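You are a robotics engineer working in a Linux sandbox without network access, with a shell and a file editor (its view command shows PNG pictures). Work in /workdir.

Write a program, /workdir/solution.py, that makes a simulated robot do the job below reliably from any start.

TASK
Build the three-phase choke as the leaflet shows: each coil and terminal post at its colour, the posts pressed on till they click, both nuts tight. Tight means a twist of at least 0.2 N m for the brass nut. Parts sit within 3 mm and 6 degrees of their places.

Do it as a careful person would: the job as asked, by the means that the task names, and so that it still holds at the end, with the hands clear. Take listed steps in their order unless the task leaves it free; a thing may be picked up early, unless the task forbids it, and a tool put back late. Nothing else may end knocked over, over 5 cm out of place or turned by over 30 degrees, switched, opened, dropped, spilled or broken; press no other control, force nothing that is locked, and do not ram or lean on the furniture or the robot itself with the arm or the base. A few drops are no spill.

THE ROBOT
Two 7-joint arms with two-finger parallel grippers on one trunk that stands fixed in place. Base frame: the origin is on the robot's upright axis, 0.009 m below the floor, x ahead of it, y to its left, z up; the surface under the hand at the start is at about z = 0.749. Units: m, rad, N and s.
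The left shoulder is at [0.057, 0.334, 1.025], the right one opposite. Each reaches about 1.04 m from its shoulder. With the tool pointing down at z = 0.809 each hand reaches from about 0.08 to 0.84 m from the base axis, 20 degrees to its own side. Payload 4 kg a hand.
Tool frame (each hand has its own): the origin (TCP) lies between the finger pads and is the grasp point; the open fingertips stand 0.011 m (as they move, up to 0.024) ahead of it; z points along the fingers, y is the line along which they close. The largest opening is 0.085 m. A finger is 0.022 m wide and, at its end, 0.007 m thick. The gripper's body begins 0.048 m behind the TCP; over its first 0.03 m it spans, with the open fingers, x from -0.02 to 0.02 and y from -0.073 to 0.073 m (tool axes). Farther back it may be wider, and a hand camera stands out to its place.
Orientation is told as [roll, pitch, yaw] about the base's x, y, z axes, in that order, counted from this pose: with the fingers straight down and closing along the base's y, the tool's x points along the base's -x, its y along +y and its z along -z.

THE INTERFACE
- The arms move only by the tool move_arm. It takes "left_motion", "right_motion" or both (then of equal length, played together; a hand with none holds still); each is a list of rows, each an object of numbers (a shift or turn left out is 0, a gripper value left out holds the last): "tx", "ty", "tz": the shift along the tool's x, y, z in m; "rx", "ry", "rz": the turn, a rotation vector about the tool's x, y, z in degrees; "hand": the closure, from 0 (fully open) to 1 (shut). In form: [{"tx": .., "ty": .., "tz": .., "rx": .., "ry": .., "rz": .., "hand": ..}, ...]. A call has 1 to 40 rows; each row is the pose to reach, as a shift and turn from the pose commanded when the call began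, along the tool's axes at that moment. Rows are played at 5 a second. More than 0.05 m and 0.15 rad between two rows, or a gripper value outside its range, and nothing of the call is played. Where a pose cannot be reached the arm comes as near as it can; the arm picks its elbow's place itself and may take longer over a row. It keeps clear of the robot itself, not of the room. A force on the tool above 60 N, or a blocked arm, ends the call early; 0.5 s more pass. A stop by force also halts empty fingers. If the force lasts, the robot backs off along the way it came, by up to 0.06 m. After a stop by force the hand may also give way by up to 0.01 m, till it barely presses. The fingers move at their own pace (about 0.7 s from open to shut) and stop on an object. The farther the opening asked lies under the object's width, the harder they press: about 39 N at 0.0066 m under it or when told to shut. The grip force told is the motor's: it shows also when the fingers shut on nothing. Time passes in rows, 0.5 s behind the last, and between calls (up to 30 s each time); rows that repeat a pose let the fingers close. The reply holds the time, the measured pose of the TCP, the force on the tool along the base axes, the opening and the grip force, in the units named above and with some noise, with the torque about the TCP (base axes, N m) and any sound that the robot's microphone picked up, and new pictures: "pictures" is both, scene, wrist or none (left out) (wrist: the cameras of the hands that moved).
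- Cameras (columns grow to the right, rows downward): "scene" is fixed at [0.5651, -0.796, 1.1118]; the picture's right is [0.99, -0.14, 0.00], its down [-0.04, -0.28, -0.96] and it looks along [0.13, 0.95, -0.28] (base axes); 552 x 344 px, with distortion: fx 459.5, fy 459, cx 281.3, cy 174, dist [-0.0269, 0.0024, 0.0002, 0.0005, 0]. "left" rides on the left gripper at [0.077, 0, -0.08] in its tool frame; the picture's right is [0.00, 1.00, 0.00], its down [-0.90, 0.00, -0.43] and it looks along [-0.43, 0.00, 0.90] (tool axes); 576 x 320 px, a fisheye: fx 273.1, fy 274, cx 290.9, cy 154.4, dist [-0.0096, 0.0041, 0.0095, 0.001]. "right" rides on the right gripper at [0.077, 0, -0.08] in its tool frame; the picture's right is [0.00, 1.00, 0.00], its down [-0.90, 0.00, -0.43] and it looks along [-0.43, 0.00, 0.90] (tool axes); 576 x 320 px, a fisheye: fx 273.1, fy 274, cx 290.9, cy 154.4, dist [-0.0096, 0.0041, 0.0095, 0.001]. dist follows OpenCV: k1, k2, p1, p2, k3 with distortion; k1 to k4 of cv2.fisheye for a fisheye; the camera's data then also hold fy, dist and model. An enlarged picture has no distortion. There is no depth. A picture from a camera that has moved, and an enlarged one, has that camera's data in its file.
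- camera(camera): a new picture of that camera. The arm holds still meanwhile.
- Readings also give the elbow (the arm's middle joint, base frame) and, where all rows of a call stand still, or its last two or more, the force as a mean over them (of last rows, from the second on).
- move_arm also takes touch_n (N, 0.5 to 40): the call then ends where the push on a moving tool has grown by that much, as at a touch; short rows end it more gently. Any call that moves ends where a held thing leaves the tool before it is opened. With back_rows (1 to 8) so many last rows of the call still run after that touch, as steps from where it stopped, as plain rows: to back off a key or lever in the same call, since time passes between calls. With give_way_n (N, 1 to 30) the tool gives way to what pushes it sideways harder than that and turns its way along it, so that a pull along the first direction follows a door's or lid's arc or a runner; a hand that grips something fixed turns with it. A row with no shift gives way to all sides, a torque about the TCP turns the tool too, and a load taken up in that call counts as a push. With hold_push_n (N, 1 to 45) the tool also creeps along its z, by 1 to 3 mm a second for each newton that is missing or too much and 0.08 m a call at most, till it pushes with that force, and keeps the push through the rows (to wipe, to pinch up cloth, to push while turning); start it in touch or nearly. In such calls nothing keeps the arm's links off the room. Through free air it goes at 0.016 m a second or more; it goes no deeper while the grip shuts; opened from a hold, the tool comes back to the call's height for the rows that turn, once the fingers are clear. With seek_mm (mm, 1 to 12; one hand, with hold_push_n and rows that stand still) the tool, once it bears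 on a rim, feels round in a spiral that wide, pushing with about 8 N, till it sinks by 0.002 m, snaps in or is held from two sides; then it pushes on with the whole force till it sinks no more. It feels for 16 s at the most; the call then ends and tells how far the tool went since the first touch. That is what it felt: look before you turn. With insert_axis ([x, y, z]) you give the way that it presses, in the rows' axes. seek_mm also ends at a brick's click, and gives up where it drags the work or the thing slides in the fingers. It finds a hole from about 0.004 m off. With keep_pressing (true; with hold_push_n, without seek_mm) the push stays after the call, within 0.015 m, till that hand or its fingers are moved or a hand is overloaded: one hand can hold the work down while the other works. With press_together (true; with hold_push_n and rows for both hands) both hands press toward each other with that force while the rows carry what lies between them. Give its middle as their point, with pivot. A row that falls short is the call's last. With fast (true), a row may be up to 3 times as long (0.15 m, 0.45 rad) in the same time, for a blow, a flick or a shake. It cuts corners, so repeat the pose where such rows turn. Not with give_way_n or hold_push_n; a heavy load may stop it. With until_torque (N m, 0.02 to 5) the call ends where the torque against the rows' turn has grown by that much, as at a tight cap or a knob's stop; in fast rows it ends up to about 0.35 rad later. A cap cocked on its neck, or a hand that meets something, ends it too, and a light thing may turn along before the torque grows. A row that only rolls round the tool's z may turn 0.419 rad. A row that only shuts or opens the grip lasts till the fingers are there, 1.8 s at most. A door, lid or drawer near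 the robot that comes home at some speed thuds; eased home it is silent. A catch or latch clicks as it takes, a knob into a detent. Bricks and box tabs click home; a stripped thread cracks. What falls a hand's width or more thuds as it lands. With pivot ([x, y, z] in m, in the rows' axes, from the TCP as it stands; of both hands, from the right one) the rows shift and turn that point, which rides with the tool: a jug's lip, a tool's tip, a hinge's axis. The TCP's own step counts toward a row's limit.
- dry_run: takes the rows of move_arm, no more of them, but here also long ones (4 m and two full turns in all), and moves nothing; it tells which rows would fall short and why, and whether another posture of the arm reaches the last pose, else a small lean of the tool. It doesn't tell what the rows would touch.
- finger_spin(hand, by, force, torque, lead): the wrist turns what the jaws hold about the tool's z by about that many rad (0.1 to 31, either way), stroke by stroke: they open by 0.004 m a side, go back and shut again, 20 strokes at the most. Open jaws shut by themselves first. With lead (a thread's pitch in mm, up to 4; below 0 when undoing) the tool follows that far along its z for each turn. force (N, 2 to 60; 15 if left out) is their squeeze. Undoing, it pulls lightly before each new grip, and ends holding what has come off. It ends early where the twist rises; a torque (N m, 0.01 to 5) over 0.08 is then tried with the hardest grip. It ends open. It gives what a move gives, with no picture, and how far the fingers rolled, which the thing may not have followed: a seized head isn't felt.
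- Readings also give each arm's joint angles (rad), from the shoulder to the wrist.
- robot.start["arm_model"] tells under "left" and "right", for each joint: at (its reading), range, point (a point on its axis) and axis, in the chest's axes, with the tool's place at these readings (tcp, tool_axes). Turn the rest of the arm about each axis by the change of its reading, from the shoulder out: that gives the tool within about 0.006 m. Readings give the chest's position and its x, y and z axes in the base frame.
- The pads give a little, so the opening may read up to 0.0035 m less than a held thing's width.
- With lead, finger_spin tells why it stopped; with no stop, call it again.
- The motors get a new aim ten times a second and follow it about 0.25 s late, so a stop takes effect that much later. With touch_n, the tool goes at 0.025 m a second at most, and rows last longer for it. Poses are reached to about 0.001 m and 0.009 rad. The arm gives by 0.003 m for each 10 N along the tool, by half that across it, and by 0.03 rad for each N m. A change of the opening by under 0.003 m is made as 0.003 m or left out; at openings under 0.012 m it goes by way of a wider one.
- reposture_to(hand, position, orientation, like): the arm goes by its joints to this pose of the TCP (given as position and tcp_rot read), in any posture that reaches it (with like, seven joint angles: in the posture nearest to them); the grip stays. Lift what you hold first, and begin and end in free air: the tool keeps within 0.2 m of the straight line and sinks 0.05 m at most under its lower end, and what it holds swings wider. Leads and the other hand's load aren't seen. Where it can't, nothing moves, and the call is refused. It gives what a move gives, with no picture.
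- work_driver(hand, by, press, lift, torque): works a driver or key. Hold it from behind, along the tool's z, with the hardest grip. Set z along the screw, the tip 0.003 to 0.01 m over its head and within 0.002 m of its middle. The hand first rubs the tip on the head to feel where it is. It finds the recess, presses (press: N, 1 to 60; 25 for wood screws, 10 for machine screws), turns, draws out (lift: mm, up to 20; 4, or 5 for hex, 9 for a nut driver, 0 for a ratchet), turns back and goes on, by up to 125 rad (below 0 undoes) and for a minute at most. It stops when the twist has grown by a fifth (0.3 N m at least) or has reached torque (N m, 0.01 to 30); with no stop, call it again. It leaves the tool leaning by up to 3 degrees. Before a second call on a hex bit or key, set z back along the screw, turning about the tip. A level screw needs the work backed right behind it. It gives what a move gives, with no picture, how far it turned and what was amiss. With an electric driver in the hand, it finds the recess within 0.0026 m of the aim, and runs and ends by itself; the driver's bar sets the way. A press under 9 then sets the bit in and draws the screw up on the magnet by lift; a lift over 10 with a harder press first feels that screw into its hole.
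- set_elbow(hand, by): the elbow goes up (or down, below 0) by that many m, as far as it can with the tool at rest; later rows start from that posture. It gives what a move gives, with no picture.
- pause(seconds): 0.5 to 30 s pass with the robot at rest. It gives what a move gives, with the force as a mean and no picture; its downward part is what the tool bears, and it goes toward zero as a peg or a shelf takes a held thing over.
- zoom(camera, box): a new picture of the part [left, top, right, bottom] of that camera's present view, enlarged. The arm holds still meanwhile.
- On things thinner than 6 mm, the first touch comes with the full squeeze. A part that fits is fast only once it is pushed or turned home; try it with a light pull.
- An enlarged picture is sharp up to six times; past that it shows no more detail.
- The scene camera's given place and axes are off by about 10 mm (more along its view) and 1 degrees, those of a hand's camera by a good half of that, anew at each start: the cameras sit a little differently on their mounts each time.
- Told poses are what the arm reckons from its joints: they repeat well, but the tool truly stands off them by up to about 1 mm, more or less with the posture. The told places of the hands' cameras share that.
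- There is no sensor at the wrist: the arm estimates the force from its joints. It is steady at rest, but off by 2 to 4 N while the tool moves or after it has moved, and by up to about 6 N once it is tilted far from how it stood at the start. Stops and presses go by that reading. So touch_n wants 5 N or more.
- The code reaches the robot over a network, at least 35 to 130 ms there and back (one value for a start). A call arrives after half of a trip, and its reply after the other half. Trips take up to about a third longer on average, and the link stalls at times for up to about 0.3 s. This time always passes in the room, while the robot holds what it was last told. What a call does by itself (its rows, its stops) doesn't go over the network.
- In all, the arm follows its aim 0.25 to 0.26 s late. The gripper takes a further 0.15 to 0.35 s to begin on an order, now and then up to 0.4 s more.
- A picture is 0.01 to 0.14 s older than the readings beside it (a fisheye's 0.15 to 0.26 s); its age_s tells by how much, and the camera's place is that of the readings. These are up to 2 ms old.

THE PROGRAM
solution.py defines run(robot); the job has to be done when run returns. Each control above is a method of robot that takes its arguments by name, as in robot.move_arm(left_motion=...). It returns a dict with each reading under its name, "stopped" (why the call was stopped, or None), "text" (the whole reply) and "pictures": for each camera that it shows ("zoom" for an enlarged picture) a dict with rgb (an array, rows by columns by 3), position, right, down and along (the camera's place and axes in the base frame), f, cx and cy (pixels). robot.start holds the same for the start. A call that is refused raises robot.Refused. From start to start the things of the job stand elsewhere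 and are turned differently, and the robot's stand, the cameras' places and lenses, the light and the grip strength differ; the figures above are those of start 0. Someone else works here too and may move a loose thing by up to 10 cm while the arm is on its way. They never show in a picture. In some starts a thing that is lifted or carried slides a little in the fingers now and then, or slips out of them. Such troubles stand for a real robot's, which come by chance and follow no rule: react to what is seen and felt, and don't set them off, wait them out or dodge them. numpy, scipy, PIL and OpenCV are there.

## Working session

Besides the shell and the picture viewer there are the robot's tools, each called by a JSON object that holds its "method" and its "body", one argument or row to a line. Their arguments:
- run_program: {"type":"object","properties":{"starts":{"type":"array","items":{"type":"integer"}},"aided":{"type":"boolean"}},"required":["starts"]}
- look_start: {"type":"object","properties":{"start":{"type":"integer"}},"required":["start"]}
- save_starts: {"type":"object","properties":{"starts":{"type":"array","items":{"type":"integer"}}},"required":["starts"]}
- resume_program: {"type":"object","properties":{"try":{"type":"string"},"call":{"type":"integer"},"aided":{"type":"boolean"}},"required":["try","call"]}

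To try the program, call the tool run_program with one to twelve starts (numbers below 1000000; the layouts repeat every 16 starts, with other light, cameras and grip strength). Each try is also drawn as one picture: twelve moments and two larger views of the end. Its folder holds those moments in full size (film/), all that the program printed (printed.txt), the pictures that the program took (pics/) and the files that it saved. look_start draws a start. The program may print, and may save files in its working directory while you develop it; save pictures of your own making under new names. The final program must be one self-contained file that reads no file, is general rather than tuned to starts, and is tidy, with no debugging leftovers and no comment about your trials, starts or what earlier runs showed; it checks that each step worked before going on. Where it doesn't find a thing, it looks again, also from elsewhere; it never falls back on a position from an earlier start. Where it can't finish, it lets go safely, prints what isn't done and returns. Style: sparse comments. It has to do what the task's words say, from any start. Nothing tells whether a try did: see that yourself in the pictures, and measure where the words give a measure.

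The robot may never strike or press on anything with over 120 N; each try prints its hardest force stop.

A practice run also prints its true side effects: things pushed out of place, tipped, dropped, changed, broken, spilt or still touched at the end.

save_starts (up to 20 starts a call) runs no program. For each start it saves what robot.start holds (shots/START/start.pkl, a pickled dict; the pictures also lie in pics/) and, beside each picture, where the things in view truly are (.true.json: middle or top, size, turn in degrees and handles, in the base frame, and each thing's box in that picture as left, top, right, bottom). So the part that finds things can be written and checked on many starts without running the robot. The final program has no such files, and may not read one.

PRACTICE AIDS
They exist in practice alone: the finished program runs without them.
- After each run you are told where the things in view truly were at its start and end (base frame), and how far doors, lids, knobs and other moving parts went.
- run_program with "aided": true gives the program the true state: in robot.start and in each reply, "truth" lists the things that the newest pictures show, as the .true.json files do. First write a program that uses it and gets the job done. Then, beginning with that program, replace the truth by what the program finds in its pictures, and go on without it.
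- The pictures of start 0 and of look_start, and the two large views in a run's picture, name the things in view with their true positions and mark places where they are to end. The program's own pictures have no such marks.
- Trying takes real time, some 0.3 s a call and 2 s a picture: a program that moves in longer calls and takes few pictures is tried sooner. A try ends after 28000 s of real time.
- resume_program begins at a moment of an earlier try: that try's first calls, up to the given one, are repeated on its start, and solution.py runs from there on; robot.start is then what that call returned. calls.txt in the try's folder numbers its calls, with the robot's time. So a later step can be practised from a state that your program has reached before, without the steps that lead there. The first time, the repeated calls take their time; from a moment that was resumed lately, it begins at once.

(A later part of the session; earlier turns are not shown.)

```bash
cd /workdir && cat dev/job.py
```

```text
from hands import *

# ---------------------------------------------------------------- the job

THREAD_PITCH, NUT_TORQUE, POST_PUSH, ATTEMPTS = 1.25, 0.35, 50.0, 10
PECKS = [radius * MM * np.array([np.cos(angle), np.sin(angle), 0]) for radius, count in ((0, 1), (0.8, 6), (1.7, 8))
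         for angle in QUARTER + np.arange(count) * 2 * np.pi / count]

# Heights in mm: of the seat over the table, and over the seat: where the part enters, and where it may come to rest.
Fitting = namedtuple("Fitting", "seat entry rest mark")
FITTINGS = {SLEEVE: Fitting(FLOOR_Z, ROD_Z - FLOOR_Z, 2, ROD_TOP), PACK: Fitting(FLOOR_Z, LEG_Z - FLOOR_Z, 2, None),
            COIL: Fitting(WALL_Z, LEG_Z - WALL_Z, 2, LEG_TOP), YOKE: Fitting(LEG_Z, 3, 2, None),
            BAR: Fitting(YOKE_Z - BAR_LIP, ROD_Z - YOKE_Z, 2, None), NUT: Fitting(BAR_Z, ROD_Z - BAR_Z, 10, ROD_TOP),
            POST: Fitting(BAR_Z, PIN_HEIGHT, 4.5, PIN_TOP)}


class Choke(Handler):
    def __init__(self, robot):
        super().__init__(robot)
        self.seats, self.fitted = {}, {}

    def survey(self):
        for arm in self.arms:
            if arm.is_wound() or length(arm.joints - POSTURES[arm.name]) > 1.5:
                arm.unwind(self.rest_pose(arm))
            for turn in (0, 0.8, 1.6):
                arm.go(turned(self.rest_pose(arm), arm.side * turn))
                if arm.calibrate():
                    break
            else:
                raise Trouble(f"the {arm.name} camera does not show its own fingers")
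        views = []
        for aside in (0, 0.6, 1.2):
            views = views[-8:] + self.overviews(SURVEY_SPOTS, aside)
            missing = self.bench.take_stock(views)
            if not missing:
                return
        raise Trouble("not found: " + ", ".join(missing))

    def workable(self, site, margin):
        """Whether a hand can stand upright over each rod of a foot that stands here."""
        spots = place(site, [(x * MM, 0, ROD_Z * MM + 0.032) for x in (-ROD_X, ROD_X)]) + (margin, 0, 0)
        return all(any(arm.strain(tool_pose(spot)) < np.inf for arm in self.arms) for spot in spots)

    def choose_site(self):
        """Where the foot stands, or else the nearest place to that where its nuts can be turned."""
        bench, frame = self.bench, self.bench.foot.frame
        if self.workable(frame, 0.003):
            return frame
        relief = Relief(bench.holders.values(), bench.table, 0.015)
        for shift, turn in sorted(product(lattice((0.16, 0.06, 0), 0.004), np.arange(-4, 5) * 0.1),
                                  key=lambda move: length(move[0]) + 0.03 * abs(move[1])):
            site = shifted(turned(frame, turn), shift)
            if self.workable(site, 0.006) and relief.rise(bench.footprint(FOOT, site)) < 0:
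                return site
        raise Trouble("the foot stands out of reach")

    def prepare_site(self):
        """Move aside what would be hemmed in by the choke as it grows, then bring the foot to its site."""
        bench, foot = self.bench, self.bench.foot
        site = foot.frame if any(part.built for part in bench.parts) else self.choose_site()
        base, choke = (Relief([(shape, site)], bench.table, 0.007) for shape in (FOOT.shape, block_shape(93, 28, ROD_Z)))
        bench.reserved = [(block_shape(113, 68, ROD_Z), site)]
        for part in [part for part in bench.parts if part is not foot and not part.built]:
            hand = place(part.frame @ part.kind.grasps[0].frame, hand_shape(0.05).skin)
            if base.rise(bench.footprint(part.kind, part.frame)) > 0 or part.kind is BAR and choke.rise(hand) > 0:
                self.move_aside(part)
        if site is not foot.frame:
            self.move(foot, [site])

    def see_foot(self):
        seen = self.locate(self.bench.foot)
        if seen is None:
            raise Mishap("the foot has moved")
        return seen

    def take_aim(self, seat, rise):
        """Look at the held part and at where it goes. Gives its seated pose."""
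        bench, foot, fitting = self.bench, self.bench.foot, FITTINGS[self.load.kind]
        above = shifted(foot.frame @ seat @ inverse(self.held), UP * rise)
        top = pose(UP * fitting.entry * MM)
        bearers = [foot] + bench.of(PACK) + bench.of(BAR)
        if fitting.mark:
            self.travel(self.lookout(above, fitting.mark, foot.frame @ seat @ top, *bearers))
        else:
            self.travel(self.lookout(above, FOOT.shape, foot.frame, foot))
        self.locate_load()
        goal = self.see_foot() @ seat
        if fitting.mark:
            sight = self.sight_of(fitting.mark, goal @ top, *bearers)
            score, mark = best_fit([sight], [goal @ top], lattice((0.003, 0.003, 0), 0.3 * MM), 0.4 * MM,
                                   (0.002, 0.002, 0.0002, 1e-4, 1e-4, 1e-4), goal @ top)
            note("  mark", round(score, 2), np.round((mark - goal @ top)[:3, 3] * 1e3, 2))  #dbg
            show("mark", [sight], mark)  #dbg
            if score > 0.5:
                goal = mark @ inverse(top)
        return goal

    def lower(self, goal, rise, aside):
        """Lower the held part to its goal, trying the spots all round wherever it lands on a rim.

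        Gives whether it got there; if not, it has slid in the fingers.
        """
        arm, tool, rest = self.arm, goal @ inverse(self.held), FITTINGS[self.load.kind].rest * MM
        above = shifted(tool, goal[:3, 2] * rise + aside)
        self.travel(above)
        if self.locate_load():
            return False
        arm.settle(above, self.held[:3, 3])
        if aside.any() and not arm.sink(tool[2, 3] + 0.003):
            arm.shift(-aside, 0.001)
        middle = arm.aim[:3, 3]
        for peck in PECKS:
            touched = arm.sink(tool[2, 3] - 0.004, 0.01)
            note("  sank", round((arm.tool - tool)[2, 3] * 1e3, 1), np.round((arm.tool[:2, 3] - middle[:2]) * 1e3, 1), arm.force)  #dbg
            slid = not (touched and (arm.tool - tool)[2, 3] < rest) and self.locate_load()
            if (arm.tool @ self.held - goal)[2, 3] < rest:
                return True
            if slid:
                arm.shift(UP * (above - arm.aim)[2, 3], 0.005)
                return False
            spot = middle + self.bench.foot.frame[:3, :3] @ peck
            raised = shifted(arm.aim, UP * 0.002)
            arm.glide([raised, pose((*spot[:2], raised[2, 3]), raised[:3, :3])])
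        raise Mishap(f"the {self.load} does not go in")

    def insert(self, part, seat, aside):
        """Fetch a part and lower it into its seat; it comes down beside it by aside, to keep clear of its neighbour."""
        foot = self.bench.foot
        rise = (FITTINGS[part.kind].entry + 7) * MM
        goals = [foot.frame @ seat @ turn for turn in part.kind.turns]
        goal = self.fetch(part, goals, rise if part.kind is NUT else max(rise, 0.04), part.kind is NUT)
        goal = self.take_aim(inverse(foot.frame) @ goal, rise)
        if not any(self.lower(goal, rise, aside * MM * foot.frame[:3, 1]) for _ in range(4)):
            raise Mishap(f"the {part} keeps sliding in the fingers")
        self.bench.put(part, self.arm.tool @ self.held)
        part.built = True

    def sits(self, part, height=0.0, least=0.5):
        """Whether a part is seen at its seat, or at most this many mm above it."""
        part.built = True
        seen = self.locate(part, least) is not None
        offset = (inverse(self.bench.foot.frame) @ part.frame - self.seats[part])[:3, 3] / MM
        part.built = seen and length(offset - UP * np.clip(offset[2], 0, height)) < 2.7
        return part.built

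    def build_in(self, part, x=0.0, y=0.0, yaw=0.0, aside=0.0):
        self.seats[part] = flat(x * MM, y * MM, FITTINGS[part.kind].seat * MM, yaw)
        if not part.built:
            self.insert(part, self.seats[part], aside)
        if part.kind is NUT:
            if self.load:
                self.turn_nut(part, 12)
            self.screw(part, 0.7)
        elif part.kind is POST:
            self.press_home(part)
        elif self.load:
            self.release()
        if not self.sits(part):
            raise Mishap(f"the {part} does not sit in its place")
        self.fitted[part] = x, y, yaw, aside

    def check_round(self, part):
        """Look whether the things round a part that has fallen still lie where they did."""
        bench = self.bench
        view = self.overview(self.arm, part.centre(), 0.15)
        for other in bench.parts:
            sight = Sight(view, other.kind.shape, None, bench.around(other.frame, other))
            if other is not part and not other.lost and (not other.built or other.kind in (PACK, YOKE)):
                if sight.exposure(other.frame) > 0.5 and not bench.foot.lost:
                    self.locate(other, 0.4)

    def has_dropped_in(self, part):
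        """Whether a part that was last seen over its seat now sits in it."""
        seat = self.bench.foot.frame @ self.seats.get(part, pose((1, 0, 0)))
        if length((part.centre() - place(seat, part.kind.centre))[:2]) > 0.006:
            return False
        before = part.whereabouts
        self.bench.put(part, seat)
        self.face(part.centre(), 0.2)
        if not self.sits(part, FITTINGS[part.kind].rest - 2, 0.6):
            part.whereabouts = before
        return part.built

    def mend(self):
        """Find what has gone astray, and put back what was knocked out of the choke."""
        bench, foot, searched = self.bench, self.bench.foot, []
        while part := next((part for part in bench.parts if part.lost and part not in searched), None):
            if not self.has_dropped_in(part):
                self.search(part)
                if not (self.has_dropped_in(part) or searched or part.kind in (FOOT, NUT, POST)):
                    self.check_round(part)
            searched.append(part)
        if foot in searched:
            self.prepare_site()
        for part, where in self.fitted.items():
            if not part.built:
                self.build_in(part, *where)

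    def squeeze_core(self, width, heading):
        """Line the three packs up by closing the fingers on their middle legs."""
        bench = self.bench
        seat, reliefs = pose(UP * FLOOR_Z * MM), (bench.relief(0.002),) * 2
        cost, arm, grasp = cheapest((grasp.cost + 0.3 * (arm is not self.arm)
                                     + self.effort(arm, bench.foot.frame @ seat @ grasp.frame, grasp.opening, 0.045, reliefs), arm, grasp)
                                    for arm in self.arms for grasp in grasps(width, 48, (heading, heading + np.pi), middle=65))
        if cost == np.inf:
            raise Trouble("the core is out of reach")
        note("squeeze", cost, arm.name, hl(arm, bench.foot.frame @ grasp.frame))  #dbg
        self.use(arm)
        self.travel(shifted(bench.foot.frame @ seat @ grasp.frame, UP * 0.045), grasp.opening)
        tool = self.see_foot() @ seat @ grasp.frame
        arm.settle(shifted(tool, UP * 0.04))
        if not arm.sink(tool[2, 3]):
            arm.set_width(grasp.width - 0.012)
        lined_up = -0.004 < arm.width - grasp.width < 0.0008
        note("  squeezed", arm.width, arm.force, mm(inverse(tool) @ arm.tool))  #dbg
        arm.set_width(grasp.width + 0.008)
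        self.lift(0.042)
        if not lined_up:
            for pack in bench.of(PACK):
                pack.lost = True
            raise Mishap("the packs do not line up")

    def reach_for(self, part):
        plans = self.pickups(part, part.frame, part.kind is NUT)
        if not plans:
            raise Trouble(f"the {part} is out of reach")
        return plans[0]

    def turn_nut(self, nut, angle, force=15):
        """One spell of turning with the fingers round the nut. Gives whether it came tight."""
        self.load = None
        rolled, tight = self.arm.spin(angle, THREAD_PITCH, NUT_TORQUE * (1 if angle > 0 else 2), force)
        note("  spun", round(angle, 1), rolled, tight, hl(self.arm, self.arm.tool), np.round((self.arm.tool - nut.frame)[:3, 3] * 1e3, 1))  #dbg
        nut.frame = shifted(nut.frame, -UP * np.copysign(rolled, angle) / (2 * np.pi) * THREAD_PITCH * MM)
        self.back_off(nut)
        return tight and angle > 0

    def screw(self, nut, gap):
        """Turn a nut until it stands this many mm over its seat or is tight on it. One that jams higher up is turned back."""
        tight = False
        for _ in range(14):
            plan = self.reach_for(nut)
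            if not self.hover(nut, plan):
                continue
            height = (nut.frame[2, 3] - self.bench.table) / MM - BAR_Z
            note("  nut height", round(height, 2))  #dbg
            if height < (2 if tight else gap + 0.4):
                return
            angle = -10 if tight else min((height - gap) / THREAD_PITCH * 2 * np.pi, 31)
            tight = self.descend(nut, plan) and self.turn_nut(nut, angle, 35 if tight or gap < 0 else 15)
        raise Trouble("a nut does not run on its thread")

    def tighten(self, nut):
        self.screw(nut, -3)

    def press_home(self, post):
        for _ in range(4):
            if self.load or self.grip(post, self.reach_for(post)):
                sounds = len(self.arm.heard)
                self.arm.press(POST_PUSH)
                self.release()
                if [sound for sound in self.arm.heard[sounds:] if sound in ("snap", "pop")][-1:] == ["snap"]:
                    return
        raise Trouble(f"the {post} does not click")

    def leaflet(self):
        """The steps in their order, each with its name, what does it and what that is given."""
        bench, foot = self.bench, self.bench.foot
        sleeves, nuts = (sorted(bench.of(kind), key=lambda part: part.frame[:3, 3] @ foot.frame[:3, 0]) for kind in (SLEEVE, NUT))
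        coils, posts = (sorted(bench.of(kind), key=lambda part: foot.colours.index(part.colours[0])) for kind in (COIL, POST))
        packs, far = sorted(bench.of(PACK), key=lambda part: part.frame[0, 3]), np.sign(foot.frame[0, 1])
        (yoke,), (bar,) = bench.of(YOKE), bench.of(BAR)

        def fit(part, *where):
            return f"fit the {part}", self.build_in, part, *where

        return [("set up the foot", self.prepare_site),
                *map(fit, sleeves, (-ROD_X, ROD_X)),
                *(fit(pack, 0, far * y, 0, far * aside) for pack, y, aside in zip(packs, (11, 0.9, -10.1), (-2.5, -2.5, 0))),
                ("line up the packs", self.squeeze_core, 20, QUARTER),
                ("close up the packs", self.squeeze_core, 30, 0),
                *map(fit, coils, (-LEG_X, 0, LEG_X)),
                fit(yoke),
                fit(bar, 0, 0, 0 if bar.colours == foot.colours else np.pi),
                *map(fit, nuts, (-ROD_X, ROD_X)),
                *(("tighten a nut", self.tighten, nuts[k]) for k in (1, 0, 1)),
                *map(fit, posts, (-PIN_X, 0, PIN_X))]

    def carry_on(self, step, *given):
        self.mend()
        step(*given)

    def persist(self, name, step, *given):
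        """Do a step. After a mishap, clear up and do it again."""
        for attempt in range(ATTEMPTS):
            try:
                if attempt:
                    self.recover()
                if attempt == 4 or self.arm.is_wound():
                    self.park(True)
                return step(*given)
            except (Mishap, self.robot.Refused) as mishap:
                print(f"{name}: {mishap}")
                note("MISHAP", mishap, self.load and mm(self.arm.tool @ self.held))  #dbg
        raise Trouble(f"could not {name}")

    def withdraw(self):
        """Put down what is held, if need be on whatever lies below, and take the hand away."""
        if self.load:
            with suppress(Trouble):
                self.recover()
        if self.load:
            self.arm.sink(self.bench.table)
            self.release()
        self.park()


def run(robot):
    robot = Spy(robot)  #dbg
    choke = Choke(robot)
    steps = [("find the kit and build the choke", choke.survey)]
    try:
        choke.persist(*steps[0])
        steps = choke.leaflet()
        while steps:
            name, *step = steps[0]
            choke.persist(name, choke.carry_on, *step)
            steps.pop(0)
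        print("The choke is built.")
    except Trouble as trouble:
        print(f"Stopped: {trouble}. Not done: {', '.join(step[0] for step in steps)}.")
    with suppress(Trouble):
        choke.persist("take the hands away", choke.withdraw)
```

```bash
cd /workdir && sed -n 1,300p dev/hands.py
```

```text
from world import *

# ---------------------------------------------------------------- handling parts

RAKE_WIDTH = 0.06
SURVEY_SPOTS, OUTER_SPOTS = ((0.5, 0.24), (0.78, 0.24), (0.79, 0), (0.52, 0)), ((0.33, 0.1), (0.35, 0.38), (0.65, 0.47))
Plan = namedtuple("Plan", "cost arm width opening hold start goal")


def cheapest(options):
    return min(options, key=lambda option: option[0], default=(np.inf, None))


class Handler:
    """Finds, picks, carries and sets down parts, with one arm at work at a time."""

    def __init__(self, robot):
        self.robot, self.bench = robot, Bench()
        self.arms = [Arm(robot, "left"), Arm(robot, "right")]
        self.arm, self.load, self.held, self.held_width = self.arms[0], None, None, 0.0

    @staticmethod
    def rest_pose(arm):
        return tool_pose((0.33, arm.side * 0.42, 1.05), arm.side * 0.1)

    def park(self, unwind=False):
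        arm = self.arm
        try:
            self.travel(self.rest_pose(arm))
        except Mishap:
            if arm.tool[2, 3] < self.bench.table + 0.2:
                self.lift(self.bench.table + 0.2 - arm.tool[2, 3])
            unwind = True
        if unwind or arm.is_wound():
            arm.unwind(self.rest_pose(arm))

    def use(self, arm):
        if arm is not self.arm:
            self.park()
            self.arm = arm

    def bulk(self, width=None):
        """Points all over the hand and its load, in the tool frame."""
        points = hand_points(max(width or 0, self.arm.width))
        return np.vstack([points, place(self.held, self.load.kind.shape.skin)]) if self.load else points

    def travel(self, target, width=None):
        """Go to a pose, over all that stands on the table."""
        arm, points = self.arm, self.bulk(width)
        narrow, wide = (self.bench.relief(margin, self.load) for margin in (0.003, 0.018))
        line = path = [arm.aim] + arm.between(arm.aim, target, 0.02)
        heights = np.array([frame[2, 3] for frame in line])
        for _ in range(2):
            needs = []
            for frame in path:
                spots = place(frame, points)
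                away = min(length((frame - end)[:2, 3]) for end in (arm.aim, target))
                rise = (narrow if away < 0.03 else wide).rise(spots) + (0.005 if away < 0.03 else 0.015)
                needs.append(frame[2, 3] + max(rise, self.bench.table + min(away, 0.065) - spots[:, 2].min()))
            heights = np.maximum(heights, maximum_filter1d(needs, 3))
            heights = np.minimum(np.maximum.accumulate(heights), np.maximum.accumulate(heights[::-1])[::-1])
            path = [arm.eased(shifted(frame, UP * (height - frame[2, 3]))) for frame, height in zip(line, heights)]
        corners = [arm.aim] + path[:1] + path + path[-1:] + [arm.pulled_in(target)]
        arm.glide([frame for a, b in zip(corners, corners[1:]) for frame in arm.between(a, b, 0.025)], width)

    # ------------------------------------------------------------ looking

    def face(self, spot, distance, aside=0.0):
        """Bring the camera to where it sees a spot, or as near to there as the arm gets."""
        with suppress(Mishap):
            self.travel(self.arm.vantage(spot, distance, aside), WIDEST)

    def overview(self, arm, spot, reach, aside=0.0):
        self.use(arm)
        spot = np.r_[spot[:2], self.bench.table]
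        self.face(spot, 2.25 * reach, aside)
        return arm.look(spot + reach * np.array([(1, 0, 0), (-1, 0, 0), (0, 1, 0), (0, -1, 0)]))

    def overviews(self, spots, aside):
        return [self.overview(arm, (x, arm.side * y), 0.19, aside) for arm in self.arms for x, y in spots]

    def close_up(self, points, margin=0.012):
        return self.arm.look(np.vstack([points + margin * way for way in np.r_[np.eye(3), -np.eye(3)]]))

    def sight_of(self, shape, frame, *ignored):
        """A new close-up of a shape at about this pose."""
        view = self.close_up(place(frame, shape.skin))
        load = [(self.load.kind.shape, view.tool @ self.held)] if self.load else []
        return Sight(view, shape, None, self.bench.around(frame, self.load, *ignored) + load)

    def lookout(self, tool, shape, frame, *ignored):
        """A pose near this one from which the camera sees a shape past the hand and its load."""
        arm, relief, bulk = self.arm, self.bench.relief(0.006, self.load), self.bulk()
        points = place(frame, shape.points[::len(shape.points) // 120 + 1])
        others = self.bench.around(frame, self.load, *ignored)
        options = [(0.01, tool)]
        for shift in lattice((0.09, 0.09, 0.036), 0.018) + UP * 0.036:
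            spot = shifted(tool, shift)
            if arm.strain(spot) < np.inf and relief.rise(place(spot, bulk)) < -0.005:
                camera = spot @ arm.mount
                seen = place(inverse(camera), points)
                clear = (np.abs(seen[:, :2]) < seen[:, 2:] * (1.0, 0.5)).all(1)
                for other, at in others + [(hand_shape(round(arm.width, 3)), spot), (self.load.kind.shape, spot @ self.held)]:
                    back = inverse(at)
                    clear &= ~other.hides(place(back, camera[:3, 3]), place(back, points), 0.002)
                options.append((clear.mean(), spot))
        most = max(share for share, _ in options)
        share, spot = max(options, key=lambda option: option[0] / most - 3 * length((option[1] - tool)[:3, 3]))
        note("  lookout", np.round((spot - tool)[:3, 3] * 1e3), round(share, 2))  #dbg
        return spot

    @staticmethod
    def fit_knurl(sight, frame, spread):
        """A nut's pose, made exact by its teeth."""
        if abs(frame[2, 2]) < 0.98:
            return frame
        sight.shape = KNURL
        fits = [refine([sight], frame @ flat(0, 0, 0, turn), (*spread[:5], 0.2), None, (0.9, 0.6, 0.5, 0.3))
                for turn in np.arange(4) * np.pi / 48]
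        fit = max(fits, key=lambda fit: quality([sight], fit))
        note("    knurl", round(quality([sight], fit), 2), mm(inverse(frame) @ fit))  #dbg
        return fit @ flat(0, 0, 0, yaw_of(inverse(fit) @ frame)) if quality([sight], fit) > 0.6 else frame

    def locate(self, part, least=0.5):
        """Fit a part anew near where it was. Gives its pose as seen, or None if it is not there."""
        bench, kind = self.bench, part.kind
        sight = self.sight_of(SEATED_POST if kind is POST and part.built else kind.shape, part.frame, part)
        reach, spread = (0.01, 0.01, 0), bench.leeway(kind, part.frame)
        if kind is FOOT:
            spread = (0.02, 0.02, 0.001, 0.003, 0.003, 0.2)
        elif part.built:
            reach, spread = (0.005, 0.005, 0.008), (0.002, 0.002, 0.005, 0.01, 0.01, spread[5])
        frames = [turned(part.frame, turn) for turn in ((0,) if spread[5] < 0.01 else (0, -0.03, 0.03, -0.06, 0.06))]
        if part.propped:
            frames, reach, spread = kind.wobbles(part.frame, 0.06), (0.006, 0.006, 0.01), ANY_WAY
        score, frame = best_fit([sight], frames, lattice(reach, 1.2 * MM), MM, spread, part.frame, 8 if part.propped else 3)
        note("  locate", part, round(score, 2), round(sight.exposure(frame), 2), "moved", mm(inverse(part.frame) @ frame), "at", mm(frame), "propped" * part.propped)  #dbg
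        show(str(part), [sight], frame)  #dbg
        part.lost = score < least
        if part.lost:
            return None
        if kind is NUT:
            frame = self.fit_knurl(sight, frame, spread)
        level = turned(part.frame, turn_of(frame @ inverse(part.frame))[2])
        bench.put(part, frame if part.propped else pose(frame[:3, 3], level[:3, :3]), part.propped)
        seen = kind.looks == "coloured" and not part.built and tint([sight], frame, narrowest=10)
        if seen:
            for twin in bench.of(kind):
                if twin.colours == [colour_name(seen[0])] and not twin.built:
                    twin.whereabouts, part.whereabouts = part.whereabouts, twin.whereabouts
        return frame

    def holds_load(self):
        return self.arm.width > self.held_width - 0.0045

    def locate_load(self):
        """Fit the held part's pose in the hand. Gives whether it has slid."""
        part, before, skin = self.load, self.held, self.load.kind.shape.skin
        if not self.holds_load():
            raise Mishap(f"the {part} has slipped out")
        view = self.close_up(place(self.arm.tool @ before, skin), 0.006)
        sights = [Sight(view, part.kind.shape, view.tool, self.bench.around(view.tool, part))]
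        frames = [pose(turn=(0, tip, 0)) @ before for tip in np.arange(-6, 7) * 0.03]
        loose, firm = (0.004, 0.0004, 0.004, 0.006, 0.1, 0.006), (0.001, 0.0004, 0.0004, 0.005, 0.006, 0.006)
        score, held = best_fit(sights, frames, lattice((0.008, 0, 0.012), MM), 0.8 * MM, loose, before)
        steady = refine(sights, before, firm, before, (1.5, 0.8, 0.5))
        drift, slide = (np.abs(place(frame, skin) - place(before, skin)).max() for frame in (steady, held))
        slid = slide > 1.5 * MM and (drift > 2 * MM or score > quality(sights, steady) + 0.06)
        held = held if slid else steady
        note("  in hand", part, round(score, 2), "moved", np.round((held - before)[:3, 3] * 1e3, 2), np.round(turn_of(held @ inverse(before)) * 1e3), "SLID" * bool(slid))  #dbg
        show("held " + str(part), sights, held)  #dbg
        if quality(sights, held) < 0.4:
            raise Mishap(f"the {part} has shifted in the hand")
        self.held = self.fit_knurl(sights[0], held, firm) if part.kind is NUT else held
        return slid

    def confirm(self, part, found):
        """Take a closer look at what may be a lost part. Gives whether it is one of them."""
        kind, colour = part.kind, part.colours[0]
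        found = [other for other in found if min(other.score, other.likeness(colour) + 0.07) > 0.5]
        note("  search", part, *(f"{other} {other.score:.2f} {mm(other.frame)}{' propped' * other.propped};" for other in found[:3]))  #dbg
        for other, aside in product(sorted(found, key=lambda other: -other.likeness(colour))[:3], (0, 2.0)):
            self.bench.put(part, other.frame @ flat(0, 0, 0, np.pi * (kind is BAR and other.colours != part.colours)), other.propped)
            self.face(part.centre(), 0.25, aside)
            if self.locate(part, 0.5 if kind is FOOT else 0.6) is not None:
                return True
        return False

    def search(self, part):
        """Find a part that is no longer where it was: first round about, then on the whole table."""
        bench, kind, spot = self.bench, part.kind, part.centre()
        ignored = [other for other in bench.parts if other is part or (kind is FOOT and other.built)]
        part.built, part.lost = False, True
        arm = min(self.arms, key=lambda arm: -arm.side * spot[1] - 0.2 * (arm is self.arm))
        views = [self.overview(arm, spot, 0.17, aside) for aside in (2.4, 1.2, 0)]
        dump(part, bench, views)  #dbg
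        found = bench.candidates(kind, views, spot, (0.15, 0.15), ignored, True)
        if kind is not FOOT and not any(other.likeness(part.colours[0]) > 0.82 for other in found):
            found = likeliest(found + bench.strays(kind, views, spot, ignored))
        if not (self.confirm(part, found) or any(
                self.confirm(part, bench.candidates(kind, self.overviews(SURVEY_SPOTS + OUTER_SPOTS, aside), *WHOLE_TABLE, ignored, True))
                for aside in (0, 1.5))):
            raise Trouble(f"the {part} is nowhere to be seen")

    # ------------------------------------------------------------ planning

    def effort(self, arm, tool, opening, rise, reliefs):
        """The cost of bringing the open hand down to a pose from this far above it. It stays out of the room behind the kit."""
        if tool[2, 2] > -0.6:
            return np.inf
        points = place(tool, hand_points(opening))
        rear = (points @ (1, 0, -0.45)).max() + 0.45 * self.bench.table
        if reliefs[0].rise(points) > -0.0005 or rear > max(self.bench.far_edge + 0.01, tool[0, 3] + 0.055):
            return np.inf
        way = tool[:3, 3] - arm.shoulder
        askew = abs(arm.heading(tool)[0] - np.arctan2(way[1], way[0]) - 0.3 * arm.side)
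        return (max(arm.strain(tool), arm.strain(shifted(tool, UP * rise)))
                + 3 * abs(tool[2, 1]) + 0.6 * (reliefs[1].rise(points) > 0) + 0.08 * askew ** 2)

    @staticmethod
    def headroom(part, frame, hold, opening):
        """How far above its grasp the open hand is clear of the part."""
        lowest = place(frame @ hold, hand_points(opening))[:, 2].min()
        return 0.035 if part.kind is FOOT else place(frame, part.kind.shape.skin)[:, 2].max() + 0.01 - lowest

    def pickups(self, part, frame, upright=False, anyhow=False):
        """The ways to take hold of a part at this pose, as plans without a goal, the easiest first."""
        kind, bench, found = part.kind, self.bench, []
        table = min(bench.table, place(frame, kind.shape.skin)[:, 2].min())
        reliefs = [Relief(bench.solids(part), table, margin) for margin in (0.0015 if anyhow else 0.003, 0.009)]
        own = Relief([(kind.shape, frame)], table, 0 if anyhow else 0.003)
        for start in frame @ kind.symmetries:
            for grasp in chain(kind.grasps[:1] if upright else kind.grasps, kind.grasps_from_above(start) if anyhow else ()):
                tool = start @ grasp.frame
                if tool[2, 2] < -0.6 and own.rise(place(tool, hand_points(grasp.opening))) < -0.0005:
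                    room = self.headroom(part, start, grasp.frame, grasp.opening)
                    found += [Plan(grasp.cost + self.effort(arm, tool, grasp.opening, room, reliefs) + 0.1 * (arm is not self.arm),
                                   arm, grasp.width, grasp.opening, grasp.frame, start, None) for arm in self.arms]
        return sorted((plan for plan in found if plan.cost < np.inf), key=lambda plan: plan.cost)

    def plan(self, part, pickups, goals, rise):
        """The best of these ways to take a part to any of the goals, or None."""
        bench, best, efforts = self.bench, None, {}
        reliefs = (bench.relief(0.003, part, *(other for other in bench.of(PACK) if part.kind is PACK and other.built)),
                   bench.relief(0.009, part))
        goals = np.array(goals)
        for pickup in takewhile(lambda pickup: not best or pickup.cost < best.cost, pickups):
            key = pickup.arm, pickup.hold.tobytes()
            if key not in efforts:
                efforts[key] = cheapest((self.effort(pickup.arm, goal @ pickup.hold, pickup.opening, rise, reliefs)
                                         + 5 * length(place(goal - goals[0], part.kind.centre)[:2]), goal)
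                                        for goal in goals[(goals @ pickup.hold)[:, 2, 2] < -0.6])
            cost, goal = efforts[key]
            if pickup.cost + cost < (best.cost if best else np.inf):
                best = pickup._replace(cost=pickup.cost + cost, goal=goal)
        return best

    def free_places(self, part, near, ways, kept_clear=()):
        """Poses on the bare table, within the spread of the kit, where a part has room; roomy and near ones first."""
        bench = self.bench
        spots = [spot for spot in sorted(lattice((0.3, 0.3, 0), 0.02)[:, :2], key=length) + near[:2]
                 if cv2.pointPolygonTest(bench.spread, tuple(spot), False) > 0]
        reserved = Relief([*bench.reserved, *kept_clear], bench.table, 0.02)
        for margin in (0.022, 0.008):
            relief = bench.relief(margin, part)
            for spot, way in product(spots, ways):
                frame = shifted(way, (*spot, bench.table))
                covered = bench.footprint(part.kind, frame)
                if relief.rise(covered) < 0 and reserved.rise(covered) < 0:
                    yield frame

    def relay(self, part, pickups, near, ways, useful=None):
        """A plan to put a part down on the table in one of these ways, at a useful place; or None."""
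        variants = part.kind.symmetries + part.kind.brinks
        places = zip(*(islice(self.free_places(part, near, [way]), 0, 160 // len(ways), 4) for way in ways if pickups))
        plans = (plan for frame in chain.from_iterable(places)
                 if (plan := self.plan(part, pickups, frame @ variants, 0.04)) and (not useful or useful(frame)))
        return min(islice(plans, 1 + len(ways) // 4), key=lambda plan: plan.cost, default=None)

    def route(self, part, goals, rise, upright):
        """The first plan of the shortest way to a goal, or None; and whether that plan is the whole way."""
        kind, near = part.kind, goals[0][:3, 3] - (0.12, 0, 0)
        standing = [flat(0, 0, 0, yaw_of(goals[0]) + turn) for turn in ((0,) if kind.round else (0, 0.5, -0.5))]
        lying = [turned(fall, k * np.pi / 4) for k in range(8) for fall in kind.falls if fall[2, 2] > -0.5]
        fallen = part.propped or tilt_of(part.frame) > 1

        def direct(frame):
            return self.plan(part, self.pickups(part, frame, upright), goals, rise)

        def can_stand(frame):
            return self.relay(part, self.pickups(part, frame, anyhow=True), near, standing, direct)

        plan = tilt_of(part.frame) < 1 and direct(part.frame)
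        if plan:
            return plan, True
        plan = not fallen and self.relay(part, self.pickups(part, part.frame), near, standing, direct) or can_stand(part.frame)
        if fallen and not plan:
            pickups = self.pickups(part, part.frame, anyhow=True)
            plan = self.relay(part, pickups, near, standing + lying, can_stand)
            if part.propped and not plan:
```

```bash
cd /workdir && sed -n 300,520p dev/hands.py
```

```text
            if part.propped and not plan:
                plan = self.relay(part, pickups, near, [kind.resting(part.frame[:3, :3])])
        return plan, False

    # ------------------------------------------------------------ picking and setting down

    def hover(self, part, plan):
        """Look at a part from just above its grasp. Gives whether it lies as planned."""
        self.use(plan.arm)
        part.frame, tool = plan.start, plan.start @ plan.hold
        self.travel(shifted(tool, UP * self.headroom(part, plan.start, plan.hold, plan.opening)), plan.opening)
        if self.locate(part) is None:
            self.arm.barred.append(tool)
            raise Mishap(f"the {part} is not where it was")
        return length((part.frame @ plan.hold - tool)[:3, 3]) < (plan.opening - plan.width) / 2 - 0.002 * part.propped

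    def descend(self, part, plan):
        """Bring the open fingers down round a part. Gives whether they got there."""
        arm, tool = self.arm, part.frame @ plan.hold
        rise = UP * self.headroom(part, part.frame, plan.hold, plan.opening)
        arm.settle(shifted(tool, rise), (0, 0, 0.01))
        if not arm.sink(tool[2, 3]):
            return True
        short = arm.tool[2, 3] - tool[2, 3]
        note("  touched", round(short * 1e3, 1))  #dbg
        arm.shift(UP * 0.002 if short < 0.003 else rise - UP * short)
        arm.barred += [tool] * bool(short > 0.003)
        return short < 0.003

    def grip(self, part, plan):
        """Gives whether the fingers now hold the part."""
        if not self.hover(part, plan):
            return False
        arm = self.arm
        if self.descend(part, plan):
            arm.set_width(max(plan.width - 0.012, 0))
            note("  grip", arm.width, arm.force, "off", mm(inverse(part.frame @ plan.hold) @ arm.tool))  #dbg
            if -0.0045 < arm.width - plan.width < 0.002:
                self.load, self.held, self.held_width = part, inverse(arm.tool) @ part.frame, plan.width
                self.held = pose((0, -(self.held @ plan.hold)[1, 3], 0)) @ self.held
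                return True
            arm.set_width(plan.opening)
            arm.barred.append(arm.tool)
            self.back_off(part)
        return False

    def lift(self, height):
        self.arm.go(self.arm.pulled_in(shifted(self.arm.aim, UP * height)), None, 0.006)

    def release(self):
        """Let go of the held part and draw the hand up clear of it."""
        arm, part = self.arm, self.load
        self.load = None
        self.bench.put(part, arm.tool @ self.held)
        arm.set_width(self.held_width + 0.01)
        if abs(arm.tool[2, 1]) > 0.5:
            arm.shift(-0.02 * arm.tool[:3, 2], 0.004)
        self.back_off(part)

    def back_off(self, part):
        self.lift(self.headroom(part, part.frame, inverse(part.frame) @ self.arm.tool, self.arm.width))

    def set_down(self, goal):
        """Put the held part on the table. Unless it comes to rest just as meant, it has to be looked for."""
        arm, part = self.arm, self.load
        self.travel(shifted(goal @ inverse(self.held), UP * 0.03))
        with suppress(Mishap):
            self.locate_load()
            arm.settle(shifted(goal @ inverse(self.held), UP * 0.01))
        tool = goal @ inverse(self.held)
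        arm.sink(tool[2, 3] - 0.006)
        note("  set down", mm(inverse(goal) @ arm.tool @ self.held), arm.force)  #dbg
        unsure = abs((arm.tool - tool)[2, 3]) > 0.004 or np.abs(goal[2, :3]).max() < 0.9995
        self.release()
        self.bench.put(part, goal)
        part.lost = unsure

    def plan_rake(self, part, goals, rise):
        """A plan to draw the yoke nearer with the fingertips behind it, to where it can be picked up; or None."""
        ahead = np.sign(part.frame[0, 1])
        edge = flat(0, ahead * 0.017, 0.02, ahead * QUARTER)
        tips = pose((-0.011, 0, 0.01 - tip_depth(RAKE_WIDTH)))
        relief, best = self.bench.relief(0.008, part), None
        for arm in self.arms:
            holds = (edge @ tool_pose((0, 0, 0), 0, lean) @ tips for lean in np.arange(0.3, 0.9, 0.05))
            hold = next((hold for hold in holds if arm.strain(shifted(part.frame @ hold, (0.006, 0, 0.022))) < np.inf), None)
            if hold is None:
                continue
            swept = np.vstack([hand_points(RAKE_WIDTH), place(inverse(hold), part.kind.shape.skin + 0.002 * UP)])
            for distance, turn, veer in product(np.arange(2, 18) * 0.015, (0, 0.25, -0.25, 0.5, -0.5), (0, 0.15, -0.15)):
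                cost = 4 * distance + abs(turn) + abs(veer) + 2 * tilt_of(hold @ pose(turn=DOWNWARD))
                goal = shifted(turned(part.frame, turn), turned(part.frame @ edge, turn / 2 + veer)[:3, 0] * -distance)
                if abs(turn) > distance / 0.15 or (best and cost > best.cost) or any(
                        relief.rise(place(frame, swept)) > 0 or arm.strain(frame) == np.inf
                        for frame in arm.between(goal @ hold, part.frame @ hold, 0.01) + [goal @ hold]):
                    continue
                onward = [self.plan(part, self.pickups(part, shifted(goal, (error, 0, 0))), goals, rise) for error in (-0.003, 0.007)]
                if all(onward) and (not best or cost + onward[1].cost < best.cost):
                    best = Plan(cost + onward[1].cost, arm, RAKE_WIDTH, RAKE_WIDTH, hold, part.frame, goal)
        return best

    def shoves(self, part, way):
        """Plans to push a part along this way with the shut fingertips."""
        bench, centre, ahead = self.bench, part.centre(), unit(way)
        skin, reliefs = place(part.frame, part.kind.shape.skin), [bench.relief(0.002, part)] * 2
        skin = skin[np.abs((skin - centre) @ np.cross(ahead, UP)) < 0.008]
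        rear = skin[skin @ ahead < (skin @ ahead).min() + 0.004]
        spot = np.r_[(centre + ahead * ((skin - centre) @ ahead).min())[:2], rear[:, 2].max() - 0.001]
        for heading, lean in product(np.arange(8) * np.pi / 4 + np.arctan2(way[1], way[0]), (0, 0.3, -0.3, 0.6)):
            points = place(tool_pose((0, 0, 0), heading, lean), hand_points(0))
            tips = points[points[:, 2] < points[:, 2].min() + 0.012]
            offset = spot - tips.mean(0) * (1, 1, 0) - ahead * (((tips - tips.mean(0)) @ ahead).max() + 0.003) - UP * tips[:, 2].min()
            sink = min(-max(reliefs[0].rise(points + offset + share * way) for share in np.linspace(0, 1, 9)) - 0.0015, 0.011)
            tool = tool_pose(offset - UP * sink, heading, lean)
            for arm in self.arms if sink > 0 else ():
                cost = abs(lean) - 50 * sink + max(self.effort(arm, frame, 0, 0.03, reliefs) for frame in (tool, shifted(tool, way)))
                yield Plan(cost + 10 * length(way), arm, -0.008, 0, inverse(part.frame) @ tool, part.frame, shifted(part.frame, way))

    def plan_shove(self, part):
        """A plan to push a part that is hemmed in to where the fingers can get round it, or None."""
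        kind, relief, plans = part.kind, self.bench.relief(0, part), []
        skin = place(part.frame, kind.shape.skin)
        axis = min(part.frame[:3, [2, 0]].T, key=lambda axis: abs(axis[2])) * (1, 1, 0)
        for turn in np.arange(12) * np.pi / 6:
            for distance in np.arange(1, 9) * 0.012:
                way = place(flat(0, 0, 0, turn), unit(axis) * distance)
                if (relief.depths(skin + way) > 0.002).mean() > (relief.depths(skin) > 0.002).mean() + 0.04:
                    break
                plan = cheapest(self.shoves(part, way))
                if plan[0] == np.inf:
                    break
                choices = len(self.pickups(part, plan.goal, anyhow=True))
                plans += [plan._replace(cost=plan.cost + 8 / np.sqrt(choices))] if choices else []
                if choices > 100:
                    break
        return min(plans, key=lambda plan: plan.cost, default=None)

    def shove(self, part, plan):
        note("shove", part, plan.arm.name, round(plan.cost, 2), hl(plan.arm, part.frame @ plan.hold), np.round((plan.goal - part.frame)[:2, 3] * 1e3))  #dbg
        if self.hover(part, plan) and self.descend(part, plan):
            arm = self.arm
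            if arm.play(arm.between(arm.aim, plan.goal @ plan.hold, 0.005), touch_n=15):
                arm.lose_aim()
            part.frame = pose((*(arm.tool @ inverse(plan.hold))[:2, 3], part.frame[2, 3]), plan.goal[:3, :3])
            arm.shift(0.002 * unit((plan.start - plan.goal)[:3, 3]))
            self.back_off(part)
            self.locate(part, 0.65)

    def make_way(self, part, *aims):
        """Move aside a neighbour that keeps the hand from a part. Gives whether there was one."""
        loose = [other for other in self.bench.parts
                 if other is not part and other.kind in (COIL, POST, NUT, BAR, YOKE) and not (other.built or other.lost)]
        for other in sorted(loose, key=lambda other: length(other.centre() - part.centre()))[:4]:
            other.lost = True
            plan, _ = self.route(part, *aims)
            other.lost = False
            if plan and self.pickups(other, other.frame):
                self.move_aside(other, [(hand_shape(round(plan.opening, 3)), plan.start @ plan.hold)])
                return True
        return False

    def work_free(self, part, goals, rise, upright):
        """Do what brings a part within the hands' reach."""
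        standing = tilt_of(part.frame) < 0.3
        plan = part.kind is YOKE and standing and self.plan_rake(part, goals, rise)
        if not plan and self.make_way(part, goals, rise, upright):
            return
        plan = plan or not (standing and part.kind in self.bench.holders) and self.plan_shove(part)
        if not plan:
            raise Trouble(f"the {part} is out of reach")
        self.shove(part, plan)

    def fetch(self, part, goals, rise, upright=False):
        """Get a part into a hand that can take it to one of the goals. Gives that goal."""
        for _ in range(16):
            if part.lost:
                self.search(part)
            plan, direct = self.route(part, goals, rise, upright)
            if not plan:
                self.work_free(part, goals, rise, upright)
                continue
            note("plan", part, "direct" if direct else "relay " + mm(plan.goal), plan.arm.name, round(plan.cost, 2), hl(plan.arm, plan.start @ plan.hold), hl(plan.arm, plan.goal @ plan.hold))  #dbg
            if self.grip(part, plan):
                self.lift(0.025)
                if direct:
                    return plan.goal
                self.set_down(plan.goal)
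        raise Trouble(f"the {part} could not be picked up")

    def move(self, part, goals):
        note("move", part, mm(inverse(part.frame) @ goals[0]))  #dbg
        self.set_down(self.fetch(part, goals, 0.035))
        if self.locate(part) is None:
            self.search(part)

    def move_aside(self, part, kept_clear=()):
        ways = [flat(0, 0, 0, yaw_of(part.frame) + turn) for turn in (0, 0.25, -0.25)]
        places = list(islice(self.free_places(part, part.centre(), ways, kept_clear), 24))
        if places:
            self.move(part, places)

    def recover(self):
        """After a mishap: get the hand clear and put down what it still holds."""
        arm, part = self.arm, self.load
        arm.play([arm.aim] * 3)
        if part:
            part.frame, part.built = arm.tool @ self.held, False
            if not self.holds_load():
                self.load, part.lost = None, True
        with suppress(Mishap):
            self.lift(max(self.bench.relief(0.002, part).rise(place(arm.tool, self.bulk())), 0) + 0.01)
        if not self.load:
            return
        kind, reliefs = part.kind, (self.bench.relief(0.005, part),) * 2
        rest = max((way @ turn for way in [np.eye(4)] + kind.falls for turn in kind.symmetries),
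                   key=lambda way: way[2, :3] @ part.frame[2, :3])
        for way in turned(rest, turn_of(part.frame @ inverse(rest))[2]), shifted(kind.resting(part.frame[:3, :3]), UP * 0.005):
            for goal in islice(self.free_places(part, part.centre() - (0.08, 0, 0), [way]), 200):
                if self.effort(arm, goal @ inverse(self.held), self.held_width + 0.012, 0.04, reliefs) < np.inf:
                    return self.set_down(goal)
        raise Trouble(f"there is no room to put the {part} down")
```

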